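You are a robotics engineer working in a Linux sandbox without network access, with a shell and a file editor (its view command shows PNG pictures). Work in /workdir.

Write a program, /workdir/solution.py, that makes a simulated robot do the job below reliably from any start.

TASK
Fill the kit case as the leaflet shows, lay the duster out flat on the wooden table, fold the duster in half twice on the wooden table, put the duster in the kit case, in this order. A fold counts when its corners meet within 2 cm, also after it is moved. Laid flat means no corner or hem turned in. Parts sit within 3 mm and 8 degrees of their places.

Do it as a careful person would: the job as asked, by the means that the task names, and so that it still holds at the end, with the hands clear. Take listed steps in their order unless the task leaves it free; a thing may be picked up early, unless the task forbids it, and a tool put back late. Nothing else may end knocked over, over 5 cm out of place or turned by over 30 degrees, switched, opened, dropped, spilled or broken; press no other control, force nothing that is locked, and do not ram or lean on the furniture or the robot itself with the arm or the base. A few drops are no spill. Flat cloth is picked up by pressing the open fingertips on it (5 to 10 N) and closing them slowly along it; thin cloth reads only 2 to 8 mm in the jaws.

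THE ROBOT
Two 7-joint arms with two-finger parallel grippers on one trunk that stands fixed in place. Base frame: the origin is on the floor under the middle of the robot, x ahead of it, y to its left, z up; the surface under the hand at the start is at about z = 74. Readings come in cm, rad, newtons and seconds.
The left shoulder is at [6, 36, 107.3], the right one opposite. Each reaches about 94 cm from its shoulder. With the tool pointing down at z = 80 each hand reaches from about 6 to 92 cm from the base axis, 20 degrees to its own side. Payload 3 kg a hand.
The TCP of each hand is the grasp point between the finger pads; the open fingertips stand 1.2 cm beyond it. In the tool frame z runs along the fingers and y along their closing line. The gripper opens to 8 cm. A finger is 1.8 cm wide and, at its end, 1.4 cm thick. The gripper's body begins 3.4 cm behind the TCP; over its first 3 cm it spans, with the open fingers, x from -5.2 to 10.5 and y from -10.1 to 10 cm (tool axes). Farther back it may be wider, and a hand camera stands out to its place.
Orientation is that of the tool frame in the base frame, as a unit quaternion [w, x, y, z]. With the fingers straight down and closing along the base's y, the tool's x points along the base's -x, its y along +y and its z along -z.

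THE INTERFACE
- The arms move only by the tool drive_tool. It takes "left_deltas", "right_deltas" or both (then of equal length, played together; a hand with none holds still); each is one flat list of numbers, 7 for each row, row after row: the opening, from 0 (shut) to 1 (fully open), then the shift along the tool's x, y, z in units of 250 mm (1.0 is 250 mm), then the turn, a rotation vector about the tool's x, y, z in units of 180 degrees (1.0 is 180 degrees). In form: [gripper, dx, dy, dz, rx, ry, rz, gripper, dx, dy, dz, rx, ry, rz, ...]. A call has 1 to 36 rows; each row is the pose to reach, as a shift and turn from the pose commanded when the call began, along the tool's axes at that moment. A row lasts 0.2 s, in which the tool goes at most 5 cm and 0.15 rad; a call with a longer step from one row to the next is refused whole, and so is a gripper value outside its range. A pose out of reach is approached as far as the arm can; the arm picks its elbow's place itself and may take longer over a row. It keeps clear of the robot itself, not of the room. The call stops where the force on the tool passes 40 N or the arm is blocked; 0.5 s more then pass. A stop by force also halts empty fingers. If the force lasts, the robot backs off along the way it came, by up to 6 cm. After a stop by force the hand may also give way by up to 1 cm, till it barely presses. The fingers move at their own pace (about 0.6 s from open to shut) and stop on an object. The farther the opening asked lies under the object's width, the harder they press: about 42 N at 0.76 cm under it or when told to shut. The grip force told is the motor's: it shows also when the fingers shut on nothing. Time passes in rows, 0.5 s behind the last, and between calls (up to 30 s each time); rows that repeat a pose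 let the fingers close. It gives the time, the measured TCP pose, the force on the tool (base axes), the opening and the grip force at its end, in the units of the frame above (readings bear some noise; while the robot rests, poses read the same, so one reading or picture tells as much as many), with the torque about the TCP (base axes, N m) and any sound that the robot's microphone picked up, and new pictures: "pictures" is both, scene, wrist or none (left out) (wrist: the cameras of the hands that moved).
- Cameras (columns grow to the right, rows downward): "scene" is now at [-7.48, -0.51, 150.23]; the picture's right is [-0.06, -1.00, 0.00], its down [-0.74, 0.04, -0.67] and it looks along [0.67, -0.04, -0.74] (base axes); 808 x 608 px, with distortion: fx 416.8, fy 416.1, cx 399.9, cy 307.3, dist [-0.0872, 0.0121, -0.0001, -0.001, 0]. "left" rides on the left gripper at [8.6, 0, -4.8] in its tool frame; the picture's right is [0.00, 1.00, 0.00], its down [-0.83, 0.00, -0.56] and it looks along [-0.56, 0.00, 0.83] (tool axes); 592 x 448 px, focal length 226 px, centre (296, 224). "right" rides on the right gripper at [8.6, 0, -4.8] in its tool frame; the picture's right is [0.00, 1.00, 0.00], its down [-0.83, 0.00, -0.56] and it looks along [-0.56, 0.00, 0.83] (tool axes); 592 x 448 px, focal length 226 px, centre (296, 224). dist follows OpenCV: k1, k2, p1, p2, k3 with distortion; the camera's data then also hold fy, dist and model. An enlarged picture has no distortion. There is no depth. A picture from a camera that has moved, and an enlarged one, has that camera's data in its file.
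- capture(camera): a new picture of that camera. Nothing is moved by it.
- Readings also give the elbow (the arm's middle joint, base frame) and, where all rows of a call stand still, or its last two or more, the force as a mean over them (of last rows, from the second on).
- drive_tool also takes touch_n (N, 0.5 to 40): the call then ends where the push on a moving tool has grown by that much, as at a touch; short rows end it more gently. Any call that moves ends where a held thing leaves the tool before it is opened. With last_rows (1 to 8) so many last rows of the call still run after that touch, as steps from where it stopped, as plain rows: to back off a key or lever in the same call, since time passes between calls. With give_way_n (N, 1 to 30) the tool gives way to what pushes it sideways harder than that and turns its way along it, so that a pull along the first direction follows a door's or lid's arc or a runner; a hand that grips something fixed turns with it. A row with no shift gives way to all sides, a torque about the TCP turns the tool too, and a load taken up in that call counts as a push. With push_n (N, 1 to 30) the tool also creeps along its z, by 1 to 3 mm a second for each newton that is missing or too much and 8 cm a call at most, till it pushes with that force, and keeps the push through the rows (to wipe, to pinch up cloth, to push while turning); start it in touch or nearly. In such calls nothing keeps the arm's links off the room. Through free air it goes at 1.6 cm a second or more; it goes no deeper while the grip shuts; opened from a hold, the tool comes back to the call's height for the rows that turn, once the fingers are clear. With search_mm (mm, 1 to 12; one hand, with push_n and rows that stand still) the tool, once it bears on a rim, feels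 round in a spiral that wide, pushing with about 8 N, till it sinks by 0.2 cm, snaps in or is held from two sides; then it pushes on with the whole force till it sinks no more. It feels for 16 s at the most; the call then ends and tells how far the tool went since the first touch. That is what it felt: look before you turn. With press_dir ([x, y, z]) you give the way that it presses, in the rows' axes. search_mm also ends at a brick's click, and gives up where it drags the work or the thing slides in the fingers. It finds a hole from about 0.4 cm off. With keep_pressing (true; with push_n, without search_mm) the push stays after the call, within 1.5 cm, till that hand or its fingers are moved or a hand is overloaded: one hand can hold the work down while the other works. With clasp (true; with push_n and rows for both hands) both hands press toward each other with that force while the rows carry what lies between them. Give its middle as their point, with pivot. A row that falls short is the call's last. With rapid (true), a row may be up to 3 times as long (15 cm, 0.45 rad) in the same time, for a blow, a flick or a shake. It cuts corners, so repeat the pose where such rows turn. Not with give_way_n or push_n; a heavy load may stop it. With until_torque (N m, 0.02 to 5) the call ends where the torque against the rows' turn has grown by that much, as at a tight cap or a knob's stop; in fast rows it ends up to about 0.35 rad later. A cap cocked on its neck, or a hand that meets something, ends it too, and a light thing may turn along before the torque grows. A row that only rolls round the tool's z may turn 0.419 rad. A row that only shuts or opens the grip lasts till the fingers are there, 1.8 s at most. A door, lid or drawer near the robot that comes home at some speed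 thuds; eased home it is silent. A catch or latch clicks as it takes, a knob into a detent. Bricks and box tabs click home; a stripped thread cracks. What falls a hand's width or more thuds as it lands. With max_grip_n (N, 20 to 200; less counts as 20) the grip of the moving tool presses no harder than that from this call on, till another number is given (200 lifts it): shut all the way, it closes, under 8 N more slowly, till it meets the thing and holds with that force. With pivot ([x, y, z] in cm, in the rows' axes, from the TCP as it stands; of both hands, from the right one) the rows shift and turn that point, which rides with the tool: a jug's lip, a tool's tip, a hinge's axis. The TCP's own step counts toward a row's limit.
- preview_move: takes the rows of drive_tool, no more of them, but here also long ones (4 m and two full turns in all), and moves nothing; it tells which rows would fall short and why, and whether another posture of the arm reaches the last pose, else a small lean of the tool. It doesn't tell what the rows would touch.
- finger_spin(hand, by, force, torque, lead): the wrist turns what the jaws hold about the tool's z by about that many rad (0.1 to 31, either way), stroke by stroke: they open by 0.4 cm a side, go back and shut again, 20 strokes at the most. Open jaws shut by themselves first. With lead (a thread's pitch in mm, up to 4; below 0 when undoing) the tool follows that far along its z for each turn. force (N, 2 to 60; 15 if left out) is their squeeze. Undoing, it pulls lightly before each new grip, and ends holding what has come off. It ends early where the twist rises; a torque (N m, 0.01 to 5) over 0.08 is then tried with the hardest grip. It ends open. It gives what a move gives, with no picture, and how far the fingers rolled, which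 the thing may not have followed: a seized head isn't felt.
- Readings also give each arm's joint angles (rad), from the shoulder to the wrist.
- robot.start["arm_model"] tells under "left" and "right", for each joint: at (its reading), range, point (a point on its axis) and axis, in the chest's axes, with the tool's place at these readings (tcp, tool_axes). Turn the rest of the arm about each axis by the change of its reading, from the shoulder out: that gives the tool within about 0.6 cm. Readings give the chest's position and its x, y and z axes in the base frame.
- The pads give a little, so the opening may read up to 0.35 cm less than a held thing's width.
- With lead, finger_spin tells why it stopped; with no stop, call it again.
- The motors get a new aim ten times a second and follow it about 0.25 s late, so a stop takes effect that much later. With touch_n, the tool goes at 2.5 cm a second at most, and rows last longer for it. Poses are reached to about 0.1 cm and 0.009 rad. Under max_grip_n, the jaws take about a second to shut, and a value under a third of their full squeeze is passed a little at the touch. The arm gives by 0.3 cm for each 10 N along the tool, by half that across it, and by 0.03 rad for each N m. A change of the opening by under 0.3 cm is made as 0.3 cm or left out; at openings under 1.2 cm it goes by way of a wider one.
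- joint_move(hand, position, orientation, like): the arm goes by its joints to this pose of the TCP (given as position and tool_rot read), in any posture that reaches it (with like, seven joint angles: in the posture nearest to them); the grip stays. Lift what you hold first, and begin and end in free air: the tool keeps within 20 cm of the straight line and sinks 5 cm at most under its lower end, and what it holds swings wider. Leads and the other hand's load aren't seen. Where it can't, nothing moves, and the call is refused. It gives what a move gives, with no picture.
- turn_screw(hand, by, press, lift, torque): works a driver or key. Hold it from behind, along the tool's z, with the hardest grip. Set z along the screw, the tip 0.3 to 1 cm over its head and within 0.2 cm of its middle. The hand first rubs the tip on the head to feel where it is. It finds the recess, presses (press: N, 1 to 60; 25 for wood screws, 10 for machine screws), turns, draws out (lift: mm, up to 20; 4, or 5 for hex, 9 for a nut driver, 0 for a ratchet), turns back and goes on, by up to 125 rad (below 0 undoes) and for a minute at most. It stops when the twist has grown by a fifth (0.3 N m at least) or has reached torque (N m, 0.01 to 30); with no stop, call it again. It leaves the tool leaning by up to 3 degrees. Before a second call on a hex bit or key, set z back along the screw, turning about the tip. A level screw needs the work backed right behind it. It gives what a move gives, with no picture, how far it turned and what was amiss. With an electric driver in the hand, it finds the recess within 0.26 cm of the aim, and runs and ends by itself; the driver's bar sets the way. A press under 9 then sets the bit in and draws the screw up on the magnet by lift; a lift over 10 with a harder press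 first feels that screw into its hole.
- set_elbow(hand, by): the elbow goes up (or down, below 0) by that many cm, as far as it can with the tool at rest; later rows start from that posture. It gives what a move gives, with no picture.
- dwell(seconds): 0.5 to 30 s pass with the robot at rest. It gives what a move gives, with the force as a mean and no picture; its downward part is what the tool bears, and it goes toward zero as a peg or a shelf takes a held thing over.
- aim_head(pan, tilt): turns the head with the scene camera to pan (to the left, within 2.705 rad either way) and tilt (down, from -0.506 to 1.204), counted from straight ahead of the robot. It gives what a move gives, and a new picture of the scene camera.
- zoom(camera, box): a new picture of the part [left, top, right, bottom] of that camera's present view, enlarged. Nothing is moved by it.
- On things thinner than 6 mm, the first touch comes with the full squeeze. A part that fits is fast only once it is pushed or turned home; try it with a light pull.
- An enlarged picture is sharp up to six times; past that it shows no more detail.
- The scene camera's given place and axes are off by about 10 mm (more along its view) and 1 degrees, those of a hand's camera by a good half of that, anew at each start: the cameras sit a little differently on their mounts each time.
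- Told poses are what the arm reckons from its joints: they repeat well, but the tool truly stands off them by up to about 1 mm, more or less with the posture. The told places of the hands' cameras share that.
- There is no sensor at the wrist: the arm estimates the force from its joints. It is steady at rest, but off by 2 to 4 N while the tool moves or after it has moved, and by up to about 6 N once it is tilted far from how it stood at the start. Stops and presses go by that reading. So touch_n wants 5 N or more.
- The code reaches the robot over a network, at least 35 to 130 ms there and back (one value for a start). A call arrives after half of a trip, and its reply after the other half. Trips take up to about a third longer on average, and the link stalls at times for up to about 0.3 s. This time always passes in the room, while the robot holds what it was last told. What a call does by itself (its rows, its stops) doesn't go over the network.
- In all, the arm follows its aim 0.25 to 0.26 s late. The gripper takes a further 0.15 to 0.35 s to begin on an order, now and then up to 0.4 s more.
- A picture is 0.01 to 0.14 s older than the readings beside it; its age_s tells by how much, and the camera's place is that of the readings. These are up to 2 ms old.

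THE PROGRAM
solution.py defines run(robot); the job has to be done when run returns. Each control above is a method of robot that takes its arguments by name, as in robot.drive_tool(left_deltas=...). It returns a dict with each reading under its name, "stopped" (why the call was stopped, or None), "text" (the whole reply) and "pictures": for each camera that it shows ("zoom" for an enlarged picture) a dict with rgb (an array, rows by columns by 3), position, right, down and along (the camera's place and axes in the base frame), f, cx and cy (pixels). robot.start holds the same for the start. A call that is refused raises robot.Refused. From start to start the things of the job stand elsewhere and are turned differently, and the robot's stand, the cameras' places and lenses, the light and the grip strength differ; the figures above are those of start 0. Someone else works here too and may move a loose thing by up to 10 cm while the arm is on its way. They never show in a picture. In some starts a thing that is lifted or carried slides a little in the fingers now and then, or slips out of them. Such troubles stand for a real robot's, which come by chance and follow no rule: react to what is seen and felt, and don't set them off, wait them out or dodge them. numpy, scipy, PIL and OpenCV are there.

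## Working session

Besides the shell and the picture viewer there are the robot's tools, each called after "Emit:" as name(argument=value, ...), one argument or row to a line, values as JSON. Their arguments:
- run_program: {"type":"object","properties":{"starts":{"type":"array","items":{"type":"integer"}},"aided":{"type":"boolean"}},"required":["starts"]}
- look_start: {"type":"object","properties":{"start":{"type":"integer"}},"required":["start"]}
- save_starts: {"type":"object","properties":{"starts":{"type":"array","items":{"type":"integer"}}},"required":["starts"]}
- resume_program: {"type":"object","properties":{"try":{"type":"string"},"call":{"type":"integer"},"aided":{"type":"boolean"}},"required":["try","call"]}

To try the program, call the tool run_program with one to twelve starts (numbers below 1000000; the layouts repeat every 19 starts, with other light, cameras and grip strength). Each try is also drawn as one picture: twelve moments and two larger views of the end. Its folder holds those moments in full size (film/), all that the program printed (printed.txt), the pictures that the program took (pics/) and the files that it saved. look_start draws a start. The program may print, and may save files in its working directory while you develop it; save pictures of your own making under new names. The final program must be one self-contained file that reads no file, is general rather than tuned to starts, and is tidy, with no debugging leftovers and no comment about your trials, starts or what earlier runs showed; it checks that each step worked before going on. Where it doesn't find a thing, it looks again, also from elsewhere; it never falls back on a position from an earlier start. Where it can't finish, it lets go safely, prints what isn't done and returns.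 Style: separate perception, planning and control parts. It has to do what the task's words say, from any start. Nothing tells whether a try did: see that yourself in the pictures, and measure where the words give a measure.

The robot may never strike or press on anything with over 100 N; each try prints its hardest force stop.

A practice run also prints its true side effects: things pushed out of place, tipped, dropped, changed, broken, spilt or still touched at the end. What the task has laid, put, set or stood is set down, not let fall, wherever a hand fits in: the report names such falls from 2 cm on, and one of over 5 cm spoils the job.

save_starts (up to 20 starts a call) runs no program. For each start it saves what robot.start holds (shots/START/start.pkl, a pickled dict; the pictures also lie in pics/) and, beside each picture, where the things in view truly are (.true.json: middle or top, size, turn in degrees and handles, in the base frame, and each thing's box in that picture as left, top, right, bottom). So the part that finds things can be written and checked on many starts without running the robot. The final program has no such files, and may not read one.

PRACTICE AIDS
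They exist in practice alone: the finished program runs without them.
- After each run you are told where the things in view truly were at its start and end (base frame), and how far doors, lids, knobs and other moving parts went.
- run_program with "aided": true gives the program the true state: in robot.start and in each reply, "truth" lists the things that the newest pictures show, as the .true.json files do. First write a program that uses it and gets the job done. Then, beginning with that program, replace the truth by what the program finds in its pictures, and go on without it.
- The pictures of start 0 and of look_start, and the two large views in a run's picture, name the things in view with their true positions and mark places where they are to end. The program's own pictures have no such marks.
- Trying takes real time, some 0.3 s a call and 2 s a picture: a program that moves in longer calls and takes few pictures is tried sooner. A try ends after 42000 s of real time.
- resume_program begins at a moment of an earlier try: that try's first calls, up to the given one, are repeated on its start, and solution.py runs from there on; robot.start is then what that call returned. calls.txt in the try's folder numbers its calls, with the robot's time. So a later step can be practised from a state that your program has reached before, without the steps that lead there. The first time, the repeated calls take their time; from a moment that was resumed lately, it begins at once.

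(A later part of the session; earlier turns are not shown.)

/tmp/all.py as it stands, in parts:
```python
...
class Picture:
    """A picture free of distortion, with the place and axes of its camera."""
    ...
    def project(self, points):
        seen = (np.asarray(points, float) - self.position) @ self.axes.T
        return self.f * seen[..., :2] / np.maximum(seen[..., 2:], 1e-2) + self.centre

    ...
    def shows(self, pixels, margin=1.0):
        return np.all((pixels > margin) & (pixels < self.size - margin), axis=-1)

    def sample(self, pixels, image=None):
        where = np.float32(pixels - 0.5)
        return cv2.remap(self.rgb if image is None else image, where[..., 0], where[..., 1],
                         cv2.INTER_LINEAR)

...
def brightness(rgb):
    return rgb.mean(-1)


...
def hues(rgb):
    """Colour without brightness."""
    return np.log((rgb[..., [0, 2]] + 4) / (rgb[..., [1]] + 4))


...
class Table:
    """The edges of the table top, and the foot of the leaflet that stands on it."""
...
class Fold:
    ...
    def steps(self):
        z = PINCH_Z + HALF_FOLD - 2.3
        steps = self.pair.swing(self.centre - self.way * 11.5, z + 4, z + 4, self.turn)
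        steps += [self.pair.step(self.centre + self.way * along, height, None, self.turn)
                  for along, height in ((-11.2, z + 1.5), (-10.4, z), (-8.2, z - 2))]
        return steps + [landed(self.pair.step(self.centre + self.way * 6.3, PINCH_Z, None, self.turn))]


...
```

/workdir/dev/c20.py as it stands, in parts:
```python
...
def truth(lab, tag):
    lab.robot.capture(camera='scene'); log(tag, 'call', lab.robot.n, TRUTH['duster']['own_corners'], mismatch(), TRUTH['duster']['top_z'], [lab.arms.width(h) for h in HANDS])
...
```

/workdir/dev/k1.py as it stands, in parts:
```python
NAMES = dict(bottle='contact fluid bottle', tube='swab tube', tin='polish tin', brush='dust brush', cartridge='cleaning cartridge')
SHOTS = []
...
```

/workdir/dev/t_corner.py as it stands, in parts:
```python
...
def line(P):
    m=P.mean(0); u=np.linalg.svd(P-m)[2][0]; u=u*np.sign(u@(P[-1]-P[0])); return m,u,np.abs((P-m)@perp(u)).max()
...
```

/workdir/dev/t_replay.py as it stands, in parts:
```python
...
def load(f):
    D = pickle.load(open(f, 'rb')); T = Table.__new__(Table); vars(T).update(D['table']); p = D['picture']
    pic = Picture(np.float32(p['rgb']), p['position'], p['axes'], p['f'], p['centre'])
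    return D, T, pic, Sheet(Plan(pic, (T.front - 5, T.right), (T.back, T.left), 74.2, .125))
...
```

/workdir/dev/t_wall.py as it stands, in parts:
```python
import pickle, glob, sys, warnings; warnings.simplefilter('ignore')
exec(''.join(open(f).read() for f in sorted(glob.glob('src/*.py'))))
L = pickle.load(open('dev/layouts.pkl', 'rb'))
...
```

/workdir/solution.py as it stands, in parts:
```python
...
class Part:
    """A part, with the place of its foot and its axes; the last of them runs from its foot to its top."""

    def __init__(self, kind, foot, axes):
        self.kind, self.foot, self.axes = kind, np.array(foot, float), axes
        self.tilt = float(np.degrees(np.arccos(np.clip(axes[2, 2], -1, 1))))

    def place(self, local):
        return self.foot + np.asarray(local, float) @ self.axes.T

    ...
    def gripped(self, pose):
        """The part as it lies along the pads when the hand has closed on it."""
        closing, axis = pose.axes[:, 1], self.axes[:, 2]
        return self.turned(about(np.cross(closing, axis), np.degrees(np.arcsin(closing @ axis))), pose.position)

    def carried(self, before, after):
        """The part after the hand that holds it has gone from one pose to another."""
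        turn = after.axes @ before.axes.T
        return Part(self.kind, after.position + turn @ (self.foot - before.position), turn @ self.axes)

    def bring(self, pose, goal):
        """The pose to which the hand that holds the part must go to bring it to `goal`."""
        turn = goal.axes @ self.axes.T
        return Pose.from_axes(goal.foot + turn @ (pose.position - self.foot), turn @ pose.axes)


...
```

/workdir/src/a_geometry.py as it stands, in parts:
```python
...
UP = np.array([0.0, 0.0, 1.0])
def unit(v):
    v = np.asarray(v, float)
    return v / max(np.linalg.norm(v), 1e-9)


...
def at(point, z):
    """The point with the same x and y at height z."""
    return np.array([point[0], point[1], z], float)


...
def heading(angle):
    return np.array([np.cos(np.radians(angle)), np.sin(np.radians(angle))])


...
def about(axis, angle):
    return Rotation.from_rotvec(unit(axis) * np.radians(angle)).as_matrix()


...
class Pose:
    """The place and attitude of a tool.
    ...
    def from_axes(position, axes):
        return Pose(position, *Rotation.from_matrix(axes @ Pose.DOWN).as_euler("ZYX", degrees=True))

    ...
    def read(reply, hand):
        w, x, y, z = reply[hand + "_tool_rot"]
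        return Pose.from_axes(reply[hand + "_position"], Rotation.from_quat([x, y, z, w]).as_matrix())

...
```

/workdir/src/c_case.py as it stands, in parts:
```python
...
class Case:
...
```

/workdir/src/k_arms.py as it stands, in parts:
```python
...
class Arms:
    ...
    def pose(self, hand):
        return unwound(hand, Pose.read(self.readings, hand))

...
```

View /workdir/v/a.png

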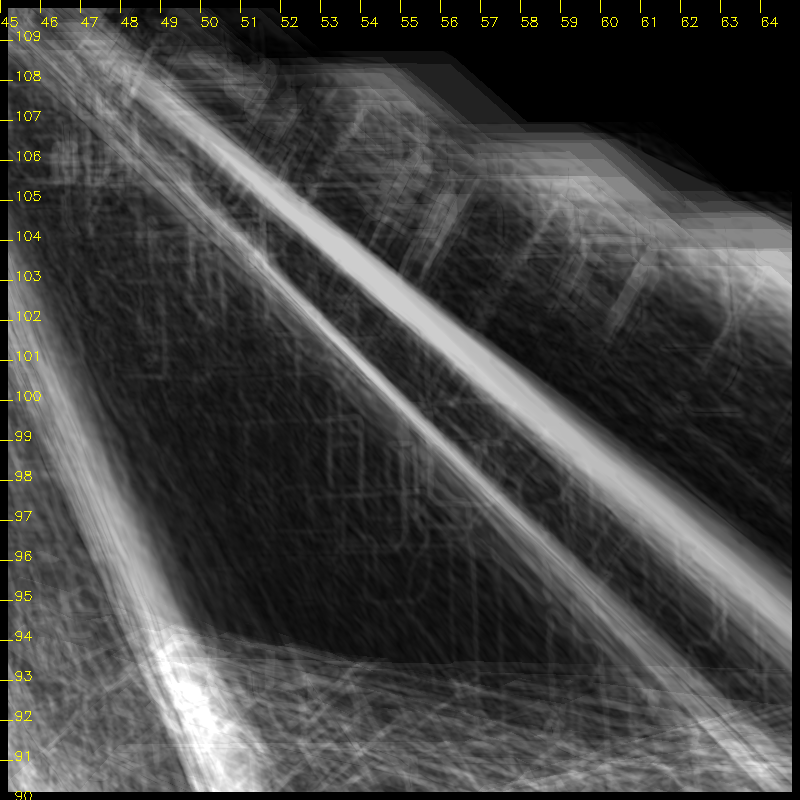

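```bash
cd /workdir; for s in 1 5 7 9 16 6 10 15; do echo "== $s"; grep -h "^DOWN\|^CASE\|^SEARCH\|^GRIP\|^MOVED\|^BLOCKED\|^NOHOP\|^LYING\|^AFTER cart" runs/049_start$s/log.txt | cut -c1-230 | sed 's/cleaning cartridge//' | awk '/^GRIP/{printf "\n%s %s | ", $2, $3; next} {printf "%s | ", $0}' ; done; echo; sed -n '/PLAN cartridge/,$p' runs/049_start1/log.txt | cut -c1-420
```

```text
== 1

bottle 3.11 | CASE [-0.01 -0.03] [ 55.01 -43.92] [55.0, -44.0, 76.0] | DOWN bottle [ 66.19 -35.75  75.38] [ 2.1  0.8 -1.5] [-0.03 -0.01  0.38] | 
tube 2.44 | CASE [ 0.03 -0.02] [ 55.06 -43.91] [55.0, -44.0, 76.0] | DOWN tube [ 66.29 -39.82  75.38] [ 1.7 -2.2  0. ] [ 0.02 -0.01  0.38] | 
tin 3.74 | CASE [-0.   -0.03] [ 55.02 -43.92] [55.0, -44.0, 76.0] | DOWN tin [ 66.32 -44.24  75.42] [ 0.3  0.9 -0.3] [ 0.07 -0.03  0.42] | 
brush 1.74 | CASE [-0.01 -0.04] [ 55.01 -43.93] [55.0, -44.0, 76.0] | DOWN brush [ 66.25 -48.48  75.37] [ 2.6  1.  -2.3] [ 0.01 -0.06  0.37] | 
cartridge 5.81 | CASE [ 0.05 -0.02] [ 55.07 -43.91] [55.0, -44.0, 76.0] | DOWN cartridge [ 66.3  -52.36  77.76] [0.3 0.  0.2] [-0.04 -0.05  2.76] | SEARCH [ 65.97 -52.71  77.18] time: 222.6 left_position: [34.15, 42.07, 112.19] left_tool_rot: [-0.003, 0.0, 1.0, 0.002] left_ft_force: [-0.1, -0.5, -0.2] left_mean force: [0.25, -0.64, 0.31] left_ft_torque: [0.03, 0.04, 0.02] lef | AFTER cartridge [ 66.26 -52.28  75.  ] {'name': '', 'centre': [65.9, -52.7, 80.5], 'size': [5.8, 1.7, 6.6], 'yaw': 179.0, 'tilt': 1, 'foot_top_z': [77.1, 83.8]} | == 5

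tube 2.38 | CASE [0.02 0.02] [ 50.01 -48.96] [50.0, -49.0, 76.0] | DOWN tube [ 61.27 -44.83  75.4 ] [ 0.1 -2.5  2.8] [0.05 0.02 0.4 ] | 
tin 3.76 | CASE [0.06 0.04] [ 50.05 -48.94] [50.0, -49.0, 76.0] | DOWN tin [ 61.26 -49.23  75.41] [ 1.2 -2.   2. ] [-0.01 -0.02  0.41] | 
brush 1.79 | CASE [0.04 0.03] [ 50.04 -48.95] [50.0, -48.9, 76.0] | DOWN brush [ 61.32 -53.43  75.43] [ 0.7 -2.8  0.9] [ 0.05 -0.01  0.43] | 
cartridge 1.69 | DOWN cartridge [ 49.93 -24.23  73.99] [ 0.8 -1.1  0.3] [-0.04 -0.06 -0.01] | AFTER cartridge [ 49.94 -24.18  74.  ] {'name': '', 'centre': [49.9, -24.2, 77.3], 'size': [5.8, 1.7, 6.6], 'yaw': 0.0, 'tilt': 0, 'foot_top_z': [74.0, 80.6]} | 
cartridge 5.79 | CASE [0.01 0.09] [ 50.   -48.89] [50.0, -48.9, 76.0] | DOWN cartridge [ 61.2  -57.24  77.76] [ 1.  -1.7  1.9] [-0.05  0.03  2.76] | SEARCH [ 61.51 -57.67  77.05] time: 227.7 left_position: [33.53, 41.89, 111.87] left_tool_rot: [0.0, -0.003, 1.0, 0.0] left_ft_force: [-0.5, -1.7, 0.1] left_mean force: [-0.41, -1.26, 0.58] left_ft_torque: [0.23, 0.07, -0.06] left | AFTER cartridge [ 61.24 -57.36  75.  ] {'name': '', 'centre': [61.4, -57.7, 80.4], 'size': [5.8, 1.7, 6.6], 'yaw': -1.0, 'tilt': 2, 'foot_top_z': [77.0, 83.7]} | == 7

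bottle 3.01 | CASE [ 0.12 -0.12] [ 65.14 -34.2 ] [65.0, -34.0, 76.0] | DOWN bottle [ 76.32 -25.85  76.37] [-0.2 -0.4  1.1] [ 0.04 -0.    1.37] | 
tube 2.44 | CASE [ 0.08 -0.07] [ 65.1  -34.16] [65.0, -34.0, 76.0] | DOWN tube [ 76.26 -29.91  75.39] [ 0.6 -0.2  1.1] [-0.03  0.05  0.39] | 
tin 3.74 | LYING {'name': 'polish tin', 'centre': [65.9, -13.8, 75.9], 'size': [3.7, 3.7, 5.6], 'yaw': -162.0, 'tilt': 90, 'foot_top_z': [73.3, 78.5]} | 
brush 1.76 | CASE [-0.02 -0.09] [ 65.   -34.17] [65.1, -34.0, 76.0] | DOWN brush [ 76.32 -38.52  75.38] [0.1 0.8 1.5] [0.03 0.04 0.38] | 
cartridge 6.03 | CASE [-0.02 -0.17] [ 64.99 -34.25] [65.1, -34.0, 76.0] | DOWN cartridge [ 76.23 -42.55  77.67] [-0.1  0.4  2.3] [-0.05 -0.01  2.67] | SEARCH [ 76.3  -42.47  76.99] time: 202.9 left_position: [33.83, 41.99, 111.93] left_tool_rot: [0.003, 0.001, 1.0, 0.0] left_ft_force: [-0.1, 0.3, 0.8] left_mean force: [-0.2, 0.4, 1.43] left_ft_torque: [0.09, 0.06, 0.06] left_gri | AFTER cartridge [ 76.35 -42.35  75.  ] {'name': '', 'centre': [76.4, -42.3, 80.4], 'size': [5.8, 1.7, 6.6], 'yaw': 2.0, 'tilt': 1, 'foot_top_z': [77.0, 83.7]} | == 9

bottle 3.15 | CASE [0.02 0.05] [ 60.03 -33.83] [60.0, -34.0, 76.0] | DOWN bottle [ 71.35 -25.66  77.84] [-1.4 -0.6  0. ] [0.02 0.02 2.84] | SEARCH [ 71.44 -25.6   75.29] time: 85.5 left_position: [33.72, 41.78, 112.09] left_tool_rot: [0.0, -0.004, 1.0, 0.0] left_ft_force: [0.2, -1.0, -1.9] left_mean force: [0.26, -0.42, -1.68] left_ft_torque: [0.19, -0.01, -0.08] left | 
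tube 2.45 | CASE None None [60.0, -33.5, 76.0] | DOWN tube [ 71.29 -29.8   75.42] [-0.6  0.8  1.3] [0.03 0.03 0.42] | 
tin 3.72 | CASE [-0.12  0.2 ] [ 59.88 -33.68] [60.0, -33.5, 76.0] | DOWN tin [ 71.11 -34.05  75.4 ] [-0.1  0.1  2. ] [-0.01 -0.01  0.4 ] | 
brush 1.75 | CASE [-0.17  0.27] [ 59.83 -33.61] [59.9, -33.5, 76.0] | DOWN brush [ 71.1  -38.26  75.39] [ 0.  -0.1  2.6] [ 0.07 -0.08  0.39] | 
cartridge 1.69 | DOWN cartridge [ 60.06 -14.05  73.99] [-1.9  0.2  2.1] [-0.06  0.04 -0.01] | AFTER cartridge [ 60.12 -14.08  74.  ] {'name': '', 'centre': [60.1, -14.0, 77.3], 'size': [5.8, 1.7, 6.6], 'yaw': 179.0, 'tilt': 0, 'foot_top_z': [74.0, 80.6]} | 
cartridge 5.8 | CASE [-0.27  0.26] [ 59.74 -33.62] [59.9, -33.5, 76.0] | DOWN cartridge [ 70.97 -42.12  77.7 ] [ 0.5 -0.8  1.7] [ 0.05 -0.02  2.7 ] | SEARCH [ 71.34 -42.16  77.2 ] time: 232.1 left_position: [33.73, 41.79, 112.08] left_tool_rot: [0.0, -0.003, 1.0, 0.0] left_ft_force: [-0.4, -1.6, -1.6] left_mean force: [-0.44, -1.32, -1.08] left_ft_torque: [0.11, -0.06, -0.02] l | AFTER cartridge [ 71.19 -42.34  75.  ] {'name': '', 'centre': [71.3, -42.2, 80.5], 'size': [5.8, 1.7, 6.6], 'yaw': 180.0, 'tilt': 0, 'foot_top_z': [77.2, 83.8]} | == 16

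bottle 3.03 | CASE [-0.09  0.1 ] [ 60.05 -28.78] [60.0, -29.0, 76.0] | DOWN bottle [ 71.43 -20.68  75.38] [0.  1.1 1.6] [0.06 0.   0.38] | 
tube 2.48 | CASE [0.01 0.14] [ 60.15 -28.74] [60.1, -28.9, 76.0] | DOWN tube [ 71.51 -24.62  77.99] [-0.8  2.3  2. ] [0.06 0.14 2.99] | SEARCH [ 71.26 -24.69  75.4 ] time: 94.7 left_position: [34.09, 42.11, 111.8] left_tool_rot: [0.001, 0.002, 1.0, -0.002] left_ft_force: [-0.9, 0.2, -0.2] left_mean force: [-0.9, 0.47, 0.17] left_ft_torque: [-0.04, -0.04, -0.03] le | 
tin 3.81 | CASE [0.04 0.18] [ 60.18 -28.7 ] [60.1, -28.9, 76.0] | DOWN tin [ 71.38 -29.17  75.4 ] [0.1 1.5 1.9] [-0.03 -0.06  0.4 ] | 
brush 1.78 | CASE [0.16 0.21] [ 60.3  -28.66] [60.1, -28.8, 76.0] | DOWN brush [ 71.42 -33.23  77.86] [-0.2  0.9  0.4] [-0.05  0.02  2.86] | SEARCH [ 71.47 -33.3   75.34] time: 165.4 left_position: [34.07, 42.11, 111.81] left_tool_rot: [0.001, 0.002, 1.0, -0.002] left_ft_force: [-1.1, -0.2, 0.6] left_mean force: [-1.2, 0.22, 0.77] left_ft_torque: [0.05, -0.15, 0.02] le | 
cartridge 5.81 | CASE [0.2  0.23] [ 60.34 -28.64] [60.2, -28.7, 76.0] | DOWN cartridge [ 71.45 -37.18  77.76] [-0.9  0.8  1.3] [-0.01 -0.01  2.76] | SEARCH [ 70.93 -37.92  77.16] time: 212.5 left_position: [34.07, 42.1, 111.81] left_tool_rot: [0.001, 0.002, 1.0, -0.002] left_ft_force: [0.3, -0.5, 0.3] left_mean force: [0.04, -0.36, 0.69] left_ft_torque: [0.17, 0.01, -0.01] lef | AFTER cartridge [ 71.28 -37.39  75.  ] {'name': '', 'centre': [70.9, -37.9, 80.4], 'size': [5.8, 1.7, 6.6], 'yaw': -2.0, 'tilt': 1, 'foot_top_z': [77.1, 83.8]} | == 6

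bottle 3.01 | CASE [ 0.04 -0.01] [ 60.02 -29.05] [60.0, -29.0, 76.0] | DOWN bottle [ 71.27 -20.81  75.39] [-0.1  1.4  0.4] [0.03 0.01 0.39] | 
tube 2.37 | CASE [ 0.06 -0.  ] [ 60.05 -29.04] [60.0, -29.0, 76.0] | DOWN tube [ 71.31 -25.03  75.39] [-1.1  0.9  1.6] [ 0.04 -0.09  0.39] | 
tin 3.71 | CASE [ 0.05 -0.03] [ 60.03 -29.07] [60.1, -29.0, 76.0] | DOWN tin [ 71.31 -29.37  77.84] [-1.8  1.1 -0.4] [ 0.03 -0.02  2.84] | SEARCH [ 71.26 -29.31  75.41] time: 151.4 left_position: [33.95, 41.92, 111.88] left_tool_rot: [-0.002, -0.001, 1.0, -0.002] left_ft_force: [-2.0, -0.8, 0.9] left_mean force: [-1.86, -0.88, 0.76] left_ft_torque: [0.18, -0.21, -0.0 | 
brush 1.76 | CASE [0.11 0.01] [ 60.1  -29.03] [60.1, -28.9, 76.0] | DOWN brush [ 71.26 -33.48  75.4 ] [-0.9 -0.1  0.7] [-0.07  0.02  0.4 ] | 
cartridge 6.05 | CASE [ 0.09 -0.01] [ 60.08 -29.05] [60.1, -29.0, 76.0] | DOWN cartridge [ 71.4  -37.47  77.59] [-1.6  0.9 -1.6] [ 0.06 -0.05  2.59] | SEARCH [ 71.03 -37.55  76.87] time: 221.3 left_position: [33.92, 41.93, 111.89] left_tool_rot: [-0.002, -0.001, 1.0, -0.002] left_ft_force: [-2.0, -0.6, 0.1] left_mean force: [-2.91, -0.54, 0.19] left_ft_torque: [0.06, -0.15, 0.01 | AFTER cartridge [ 71.23 -37.43  75.  ] {'name': '', 'centre': [71.0, -37.6, 80.2], 'size': [5.8, 1.7, 6.6], 'yaw': -179.0, 'tilt': 3, 'foot_top_z': [76.8, 83.6]} | == 10

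bottle 3.12 | CASE [ 0.05 -0.01] [ 55.22 -34.07] [55.0, -34.0, 76.0] | DOWN bottle [ 66.45 -25.9   75.4 ] [ 0.7 -0.9 -0.2] [ 0.01 -0.05  0.4 ] | 
tube 2.48 | CASE [0.04 0.04] [ 55.21 -34.03] [55.1, -34.0, 76.0] | DOWN tube [ 66.44 -29.93  77.  ] [-0.3 -2.  -0.7] [-0.02  0.01  2.  ] | 
brush 1.76 | LYING {'name': 'dust brush', 'centre': [62.6, -52.1, 75.0], 'size': [1.9, 1.9, 7.6], 'yaw': -142.0, 'tilt': 92, 'foot_top_z': [73.7, 76.3]} | 
cartridge 1.68 | CASE [ 0.05 -0.03] [ 55.22 -34.09] [55.1, -34.0, 76.0] | DOWN cartridge [ 66.5  -42.5   77.73] [ 1.4 -0.7  0. ] [ 0.03 -0.07  2.73] | SEARCH [ 66.81 -42.87  77.16] time: 196.7 left_position: [33.86, 41.98, 112.04] left_tool_rot: [0.001, -0.001, 1.0, -0.001] left_ft_force: [1.1, 0.1, -1.1] left_mean force: [1.08, 0.24, -1.07] left_ft_torque: [0.05, 0.03, 0.0] lef | AFTER cartridge [ 66.42 -42.43  75.  ] {'name': '', 'centre': [66.6, -42.8, 80.5], 'size': [5.8, 1.7, 6.6], 'yaw': -1.0, 'tilt': 1, 'foot_top_z': [77.1, 83.8]} | == 15

bottle 3.1 | CASE [0.02 0.04] [ 45.01 -33.91] [45.0, -34.0, 76.0] | DOWN bottle [ 56.25 -25.68  75.38] [-2.  -0.1  2.1] [0.01 0.03 0.38] | 
tube 2.48 | CASE [0.03 0.06] [ 45.02 -33.89] [45.0, -34.0, 76.0] | DOWN tube [ 56.24 -29.75  75.38] [ 0.5 -0.9  1.1] [ 0.02 -0.    0.38] | 
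tin 3.78 | LYING {'name': 'polish tin', 'centre': [48.5, -51.0, 75.9], 'size': [3.7, 3.7, 5.6], 'yaw': 32.0, 'tilt': 90, 'foot_top_z': [73.5, 78.3]} | 
brush 1.73 | CASE [0.04 0.04] [ 45.03 -33.91] [45.0, -34.0, 76.0] | DOWN brush [ 56.19 -38.38  75.4 ] [-0.3 -0.6  1.3] [-0.07 -0.01  0.4 ] | 
cartridge 5.81 | CASE [0.   0.04] [ 44.99 -33.91] [45.0, -33.9, 76.0] | DOWN cartridge [ 56.25 -42.37  77.55] [-0.7 -2.  -2.1] [ 0.01 -0.07  2.55] | SEARCH [ 55.96 -42.25  75.81] time: 190.9 left_position: [34.1, 42.01, 111.77] left_tool_rot: [0.002, -0.001, 1.0, 0.0] left_ft_force: [1.1, -1.2, 0.9] left_mean force: [0.61, -0.76, 0.3] left_ft_torque: [0.12, 0.24, -0.06] left_g | AFTER cartridge [ 56.23 -42.34  75.  ] {'name': '', 'centre': [56.0, -42.2, 79.1], 'size': [5.8, 1.7, 6.6], 'yaw': 0.0, 'tilt': 0, 'foot_top_z': [75.8, 82.4]} | 
PLAN cartridge [258.  -8.   0.] [ 63.4 -66.7  79.7] [90.05 -8.   -0.  ] True
HOP 94 0
   #146 t=187.4 r18  r [ 63.56 -66.78  86.76] a=[-102   -8    0] F=[ 2  2 -1] w=7.58 e=-2 
   #149 t=188.6 r2  r [ 63.36 -66.68  83.15] a=[-102   -8    0] F=[ 2  1 -1] w=7.58 e=-2 
   #150 t=190.5 r7 {'touch_n': 8} r [ 63.4  -66.71  79.73] a=[-102   -8    0] F=[2 2 0] w=7.58 e=-2 
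   #151 t=191.9 r1 {'max_grip_n': 25} r [ 63.4  -66.7   79.69] a=[-102   -8    0] F=[2 1 0] w=5.81 e=-2 
GRIP cartridge 5.81 5.800000000000011 [ 0.    0.   -0.01]
   #152 t=193.3 r4  r [ 63.38 -66.7   82.71] a=[-102   -8    0] F=[ 3  1 -2] w=5.81 e=-2 
HOP 94 0
   #154 t=200.4 r32  r [ 66.3  -52.25  88.24] a=[90 -8  0] F=[ 2 -1 -1] w=5.81 e=-11 
HELD [ 66.3  -52.25  85.85] {'name': 'cleaning cartridge', 'centre': [66.3, -52.3, 85.8], 'size': [5.8, 1.7, 6.6], 'yaw': 180.0, 'tilt': 0, 'foot_top_z': [82.5, 89.1]} 5.81
CASE [ 0.05 -0.02] [ 55.07 -43.91] [55.0, -44.0, 76.0]
   #158 t=202.1 set_elbow right -4 
   #159 t=203.2 r3  r [ 66.29 -52.35  84.33] a=[90 -8 -1] F=[1 0 0] w=5.81 e=-5 
LOWERR [-0.01 -0.05  0.04]
   #162 t=205.4 r22 {'touch_n': 6} r [ 66.26 -52.35  83.45] a=[90 -8 -1] F=[0 0 0] w=5.81 e=-5 STOP in row 7 (right hand): the force on the tool changed by as much as was asked; the commanded pose now l
DOWN cartridge [ 66.3  -52.36  77.76] [0.3 0.  0.2] [-0.04 -0.05  2.76]
   #163 t=222.6 r3 {'push_n': 8, 'search_mm': 4, 'press_dir': [0.13540069972093127, 0.011766670366248524, 0.990721048521517]} r [ 65.91 -52.65  82.87] a=[89 -7 -1] F=[ 5 -2  8] w=5.81 e=-5  the right tool went since the first touch: [-0.36, -0.31, -0.58]
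SEARCH [ 65.97 -52.71  77.18] time: 222.6 left_position: [34.15, 42.07, 112.19] left_tool_rot: [-0.003, 0.0, 1.0, 0.002] left_ft_force: [-0.1, -0.5, -0.2] left_mean force: [0.25, -0.64, 0.31] left_ft_torque: [0.03, 0.04, 0.02] left_gripper_width: 7.99 left_gripper_force: 0.1 left_joint angles: [-0.471, -0.904, 0.206, 2.683, 0.161, 1.358, -0.379] left_elbow: [-10.89, 25.5, 133.19] right_position: [65.91, -52.65, 82.87
   #164 t=224.2 r1  r [ 65.91 -52.65  82.87] a=[89 -7 -1] F=[3 1 1] w=6.7 e=-5 
   #165 t=225.8 r5  r [ 65.7  -52.34  88.35] a=[89 -8  0] F=[ 1  0 -2] w=6.7 e=-4 
AFTER cartridge [ 66.26 -52.28  75.  ] {'name': 'cleaning cartridge', 'centre': [65.9, -52.7, 80.5], 'size': [5.8, 1.7, 6.6], 'yaw': 179.0, 'tilt': 1, 'foot_top_z': [77.1, 83.8]}
HOP 94 0
   #169 t=230.0 r17  r [ 57.03 -55.94 110.07] a=[0 5 0] F=[ 3  1 -1] w=7.99 e=0 
```

```bash
cd /workdir && cat > dev/shots.py <<'EOF'
# shots.py RUN/start tagregex kindregex cols width
import pickle, sys, re, numpy as np, cv2, glob
ims = []
for f in sys.argv[1].split(','):
    for s in pickle.load(open(f'runs/{f}/shots.pkl', 'rb'))['shots']:
        if re.fullmatch(sys.argv[2], s['tag']) and re.fullmatch(sys.argv[3], str(s['kind'])):
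            im = s['picture']['rgb'][..., ::-1]; W = int(sys.argv[5]); k = min(W / im.shape[1], W * .76 / im.shape[0])
            im = cv2.resize(im, None, fx=k, fy=k, interpolation=cv2.INTER_AREA); t = np.zeros((int(W * .76) + 1, W + 1, 3), np.uint8); t[:im.shape[0], :im.shape[1]] = im
            cv2.putText(t, f"{f[9:]} {s['tag']} {s['picture']['rgb'].shape[1]}x{s['picture']['rgb'].shape[0]} f{s['picture']['f']:.0f}", (3, 12), 0, .4, (0, 255, 255)); ims.append(t)
c = int(sys.argv[4]); ims += [ims[0] * 0] * (-len(ims) % c)
cv2.imwrite('v/a.png', np.vstack([np.hstack(ims[k:k + c]) for k in range(0, len(ims), c)]))
EOF
python3 dev/shots.py 049_start1 'hover|held|held_z|low_z|after_z' cartridge 3 520
```

```text
(no output)
```

View /workdir/v/a.png

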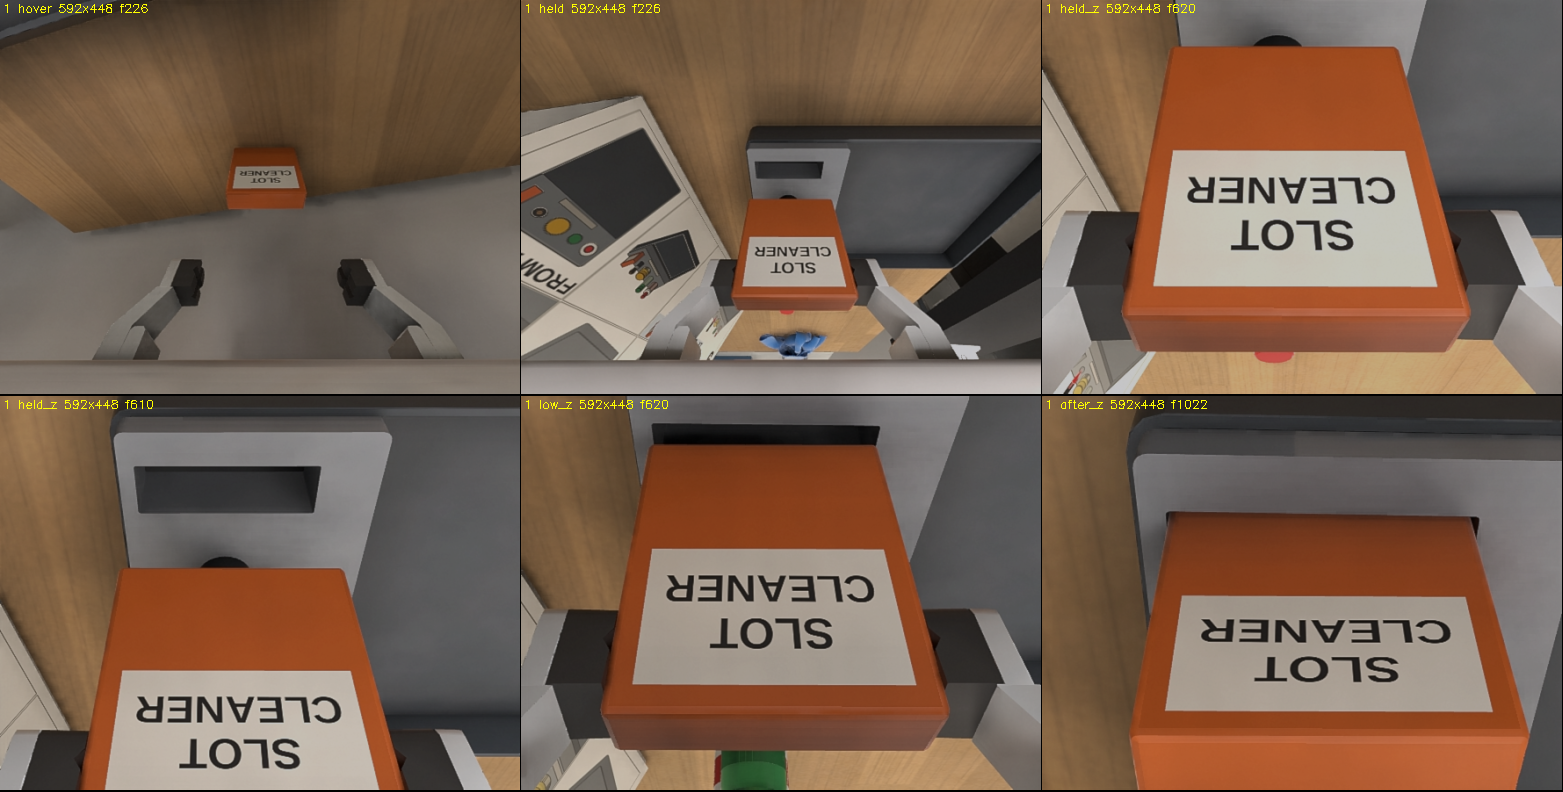

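```bash
cd /workdir && python3 dev/shots.py 049_start16 'hover_z|held|low_z|after_z' 'bottle|tube|tin|brush' 4 400
```

```text
(no output)
```

View /workdir/v/a.png

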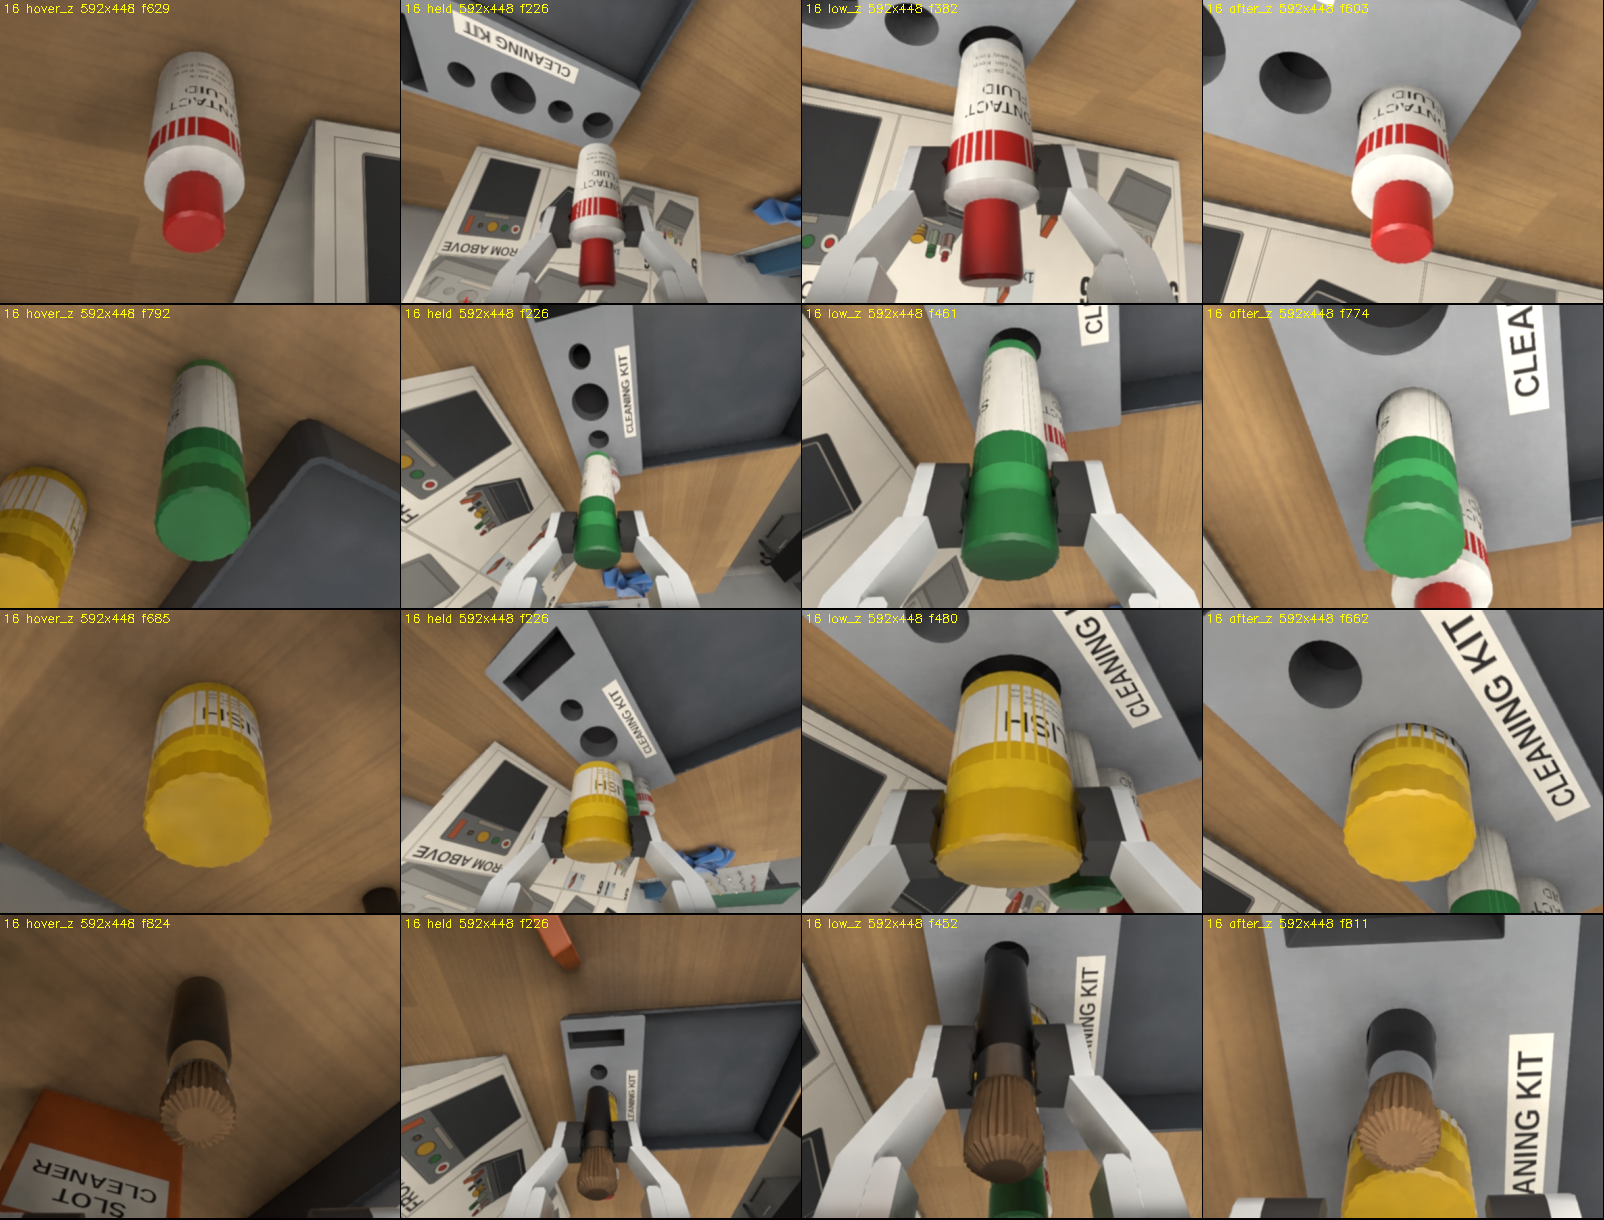

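```bash
cd /workdir && cat > src/f_parts.py <<'EOF'


class Kind:
    """A part of the kit: its size, the heights at which it may be taken, and its bands of colour.

    A band is (colour, lower height, upper height, half width); the part is sought by the first.
    """

    def __init__(self, name, half, height, grips, bands):
        self.name, self.half, self.height, self.grips, self.bands = name, np.array(half), height, grips, bands
        self.round = half[0] == half[1]

    def section(self, half_width):
        """Points round a band, and the outward normals there."""
        if self.round:
            normals = np.array([at(heading(angle), 0) for angle in range(0, 360, 12)])
            return normals * half_width, normals
        normals = np.repeat([at(heading(angle), 0) for angle in range(0, 360, 90)], 7, axis=0)
        along = np.cross(UP, normals) * np.tile(np.linspace(-0.97, 0.97, 7), 4)[:, None]
        return (normals + along) * [half_width, self.half[1], 0], normals


# In the order of the leaflet's steps.
KINDS = [Kind("bottle", (1.55, 1.55), 8.6, (5.8, 6.2),
              [("red", 6.9, 8.6, 0.83), ("red", 4.75, 5.9, 1.55), ("white", 0.0, 4.75, 1.55)]),
         Kind("tube", (1.2, 1.2), 8.6, (6.0, 7.4),
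              [("green", 5.3, 8.6, 1.2), ("white", 0.55, 5.3, 1.2), ("green", 0.0, 0.55, 1.2)]),
         Kind("tin", (1.85, 1.85), 5.6, (4.4, 5.0),
              [("yellow", 3.1, 5.6, 1.85), ("white", 0.65, 3.1, 1.85), ("yellow", 0.0, 0.65, 1.85)]),
         Kind("brush", (0.95, 0.95), 7.6, (4.7, 5.2),
              [("black", 0.0, 4.7, 0.9), ("brown", 5.8, 7.2, 0.9)]),
         Kind("cartridge", (2.9, 0.85), 6.6, (4.6, 5.7),
              [("orange", 0.0, 6.6, 2.9), ("white", 3.2, 6.0, 2.45)])]


class Part:
    """A part, with the place of its foot and its axes; the last of them runs from its foot to its top."""

    def __init__(self, kind, foot, axes):
        self.kind, self.foot, self.axes = kind, np.array(foot, float), axes
        self.tilt = float(np.degrees(np.arccos(np.clip(axes[2, 2], -1, 1))))
        self.middle = self.place([0, 0, kind.height / 2])

    def place(self, local):
        return self.foot + np.asarray(local, float) @ self.axes.T

    def corners(self):
        (x, y), height = self.kind.half, self.kind.height
        return self.place(list(itertools.product((-x, x), (-y, y), (0, height))))

    def width(self, way):
        return 2 * self.kind.half[0] if self.kind.round else float(np.ptp(self.corners() @ way))

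    def shifted(self, shift):
        return Part(self.kind, self.foot + shift, self.axes)

    def turned(self, turn, pivot):
        return Part(self.kind, pivot + turn @ (self.foot - pivot), turn @ self.axes)

    def gripped(self, pose):
        """The part as it lies along the pads when the hand has closed on it."""
        closing, axis = pose.axes[:, 1], self.axes[:, 2]
        return self.turned(about(np.cross(closing, axis), np.degrees(np.arcsin(closing @ axis))), pose.position)

    def carried(self, before, after):
        """The part after the hand that holds it has gone from one pose to another."""
        return self.turned(after.axes @ before.axes.T, before.position).shifted(after.position - before.position)

    def bring(self, pose, goal):
        """The pose to which the hand that holds the part must go to bring it to `goal`."""
        turn = goal.axes @ self.axes.T
        return Pose.from_axes(goal.foot + turn @ (pose.position - self.foot), turn @ pose.axes)

    def edges(self, eye):
        """For each band, points on its outline as seen from `eye` and normals that point out of it."""
        eye, outlines = (eye - self.foot) @ self.axes, []
        for _, low, high, half_width in self.kind.bands:
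            ring, out = self.kind.section(half_width)
            facing = ((eye - ring) * out).sum(1) / np.linalg.norm((eye - ring)[:, :2], axis=1)
            pieces = []
            for z, way, is_end in ((low, -1, low == 0), (high, 1, high > self.kind.height - 0.5)):
                far = is_end and (eye[2] - z) * way > 0
                shown = facing * (-1 if far else 1) > 0.3
                pieces.append((ring[shown] + UP * z, np.cross(UP, out[shown]), out[shown] if far else way * UP))
            heights = np.outer(np.arange(low + 0.35, high - 0.2, 0.45), UP)
            aside = unit(np.cross(UP, eye))
            if self.kind.round:
                toward = half_width / np.linalg.norm(eye[:2])
                ring = half_width * (np.outer([-1, 1], aside) * np.sqrt(1 - toward ** 2) + at(unit(eye[:2]), 0) * toward)
            angles = ring @ aside / ((eye - ring)[:, :2] @ unit(eye[:2]))
            pieces += [(ring[angles.argmin()] + heights, UP, -aside), (ring[angles.argmax()] + heights, UP, aside)]
            points, tangents, outward = (np.vstack([np.broadcast_to(piece[k], piece[0].shape) for piece in pieces])
                                         for k in range(3))
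            normals = np.cross(tangents, points - eye)
            normals *= (np.sign((normals * outward).sum(1)) / np.linalg.norm(normals, axis=1))[:, None]
            outlines.append((self.place(points), normals @ self.axes.T))
        return outlines
EOF
cat > dev/kitdata.py <<'EOF'
import sys, glob, pickle, time, re
exec(''.join(open(f).read() for f in sorted(glob.glob('src/*.py'))))
np.set_printoptions(precision=2, suppress=True, linewidth=200)
NAMES = dict(bottle='contact fluid bottle', tube='swab tube', tin='polish tin', brush='dust brush', cartridge='cleaning cartridge')
KIND = {k.name: k for k in KINDS}
def true_part(truth, k):
    t = truth.get(NAMES[k.name])
    return t and t['tilt'] < 4 and Part(k, np.array(t['centre']) - UP * k.height / 2, about(UP, t['yaw']))
def shots(run, tag):
    for f in sorted(glob.glob(f'runs/{run}*/shots.pkl')):
        D = pickle.load(open(f, 'rb')); T = Table.__new__(Table); T.__dict__.update(D['table'])
        for n, s in enumerate(D['shots']):
            if re.fullmatch(tag, s['tag']):
                r = s['picture']; s['pic'] = Picture(np.float32(r['rgb']), r['position'], r['axes'], r['f'], r['centre'])
                s['id'] = f"{f.split('start')[1].split('/')[0]}/{n}"; s['table'] = T; s['surveyed'] = Case(*D['case']); s['next'] = D['shots'][n + 1:n + 6]; yield s
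def draw(pic, part, im=None):
    im = np.uint8(np.clip(pic.rgb[..., ::-1], 0, 255)).copy() if im is None else im
    for P, N in part.edges(pic.position):
        for a, b in zip(pic.project(P), pic.project(P + N * .25)):
            cv2.line(im, tuple(np.int32(a * 8 - 4)), tuple(np.int32(b * 8 - 4)), (255, 0, 255), 1, cv2.LINE_AA, 3)
    return im
def montage(ims, c, W=400):
    ims = [cv2.resize(im, (W, int(W * 448 / 592)), interpolation=cv2.INTER_AREA) for im in ims]; ims += [ims[0] * 0] * (-len(ims) % c)
    cv2.imwrite('v/a.png', np.vstack([np.hstack(ims[k:k + c]) for k in range(0, len(ims), c)]))
EOF
cat > dev/t_k1.py <<'EOF'
exec(open('dev/kitdata.py').read())
stats = {}
for s in shots('049', 'hover_z|over'):
    for k in KINDS if s['tag'] == 'over' else [KIND[s['kind']]]:
        p = true_part(s['truth'], k); pic = s['pic']
        if not p or p.foot[2] > 74.2: continue
        for (c, *_), (P, N) in zip(k.bands, p.edges(pic.position)):
            px = pic.project(P - N * .27)
            if pic.shows(px).all(): v = pic.sample(px[None])[0]; stats.setdefault((c, k.name), []).append(np.median(np.c_[hues(v), brightness(v)], 0))
            px = pic.project(P + N * .5)
            if pic.shows(px).all() and c in ('black',): v = pic.sample(px[None])[0]; stats.setdefault(('wood', k.name), []).append(np.median(np.c_[hues(v), brightness(v)], 0))
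for key, v in stats.items(): print(key, len(v), *np.percentile(v, [2, 50, 98], axis=0).T)
ims = [draw(s['pic'], true_part(s['truth'], KIND[s['kind']])) for s in shots('049_start9', 'hover_z')][:5]
ims += [draw(s['pic'], Part(KIND[s['kind']], *s['expect'])) for s in shots('049_start1/', 'low_z')][:5] or [draw(s['pic'], Part(KIND[s['kind']], *s['expect'])) for s in shots('049_start6', 'low_z')][:5]
montage(ims, 5, 380)
EOF
python3 dev/t_k1.py
```

```text
('red', 'bottle') 85 [0.18 0.89 1.33] [-0.21 -0.11 -0.07] [ 51.4   85.88 113.05]
('white', 'bottle') 44 [0.07 0.09 0.15] [-0.17 -0.11 -0.1 ] [ 86.86 108.6  150.89]
('green', 'tube') 100 [-0.67 -0.08  0.13] [-0.63 -0.38 -0.15] [ 38.34  75.04 105.28]
('white', 'tube') 50 [-0.17  0.06  0.1 ] [-0.36 -0.14 -0.09] [ 69.22 103.93 134.19]
('yellow', 'tin') 124 [0.18 0.24 0.28] [-1.48 -0.71 -0.29] [ 52.49  89.84 139.6 ]
('white', 'tin') 63 [0.09 0.16 0.22] [-0.74 -0.28 -0.12] [ 82.11  96.9  138.38]
('black', 'brush') 80 [0.21 0.25 0.3 ] [-0.46 -0.35 -0.27] [18.64 30.   53.28]
('wood', 'brush') 80 [0.22 0.25 0.27] [-0.39 -0.34 -0.3 ] [60.2  76.8  98.31]
('brown', 'brush') 80 [0.26 0.28 0.3 ] [-0.41 -0.37 -0.34] [52.06 72.58 90.77]
('orange', 'cartridge') 94 [0.46 0.62 0.75] [-0.92 -0.59 -0.34] [ 50.49  72.26 116.72]
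('white', 'cartridge') 95 [0.06 0.35 0.75] [-0.92 -0.24 -0.08] [ 59.31 110.14 196.21]
```

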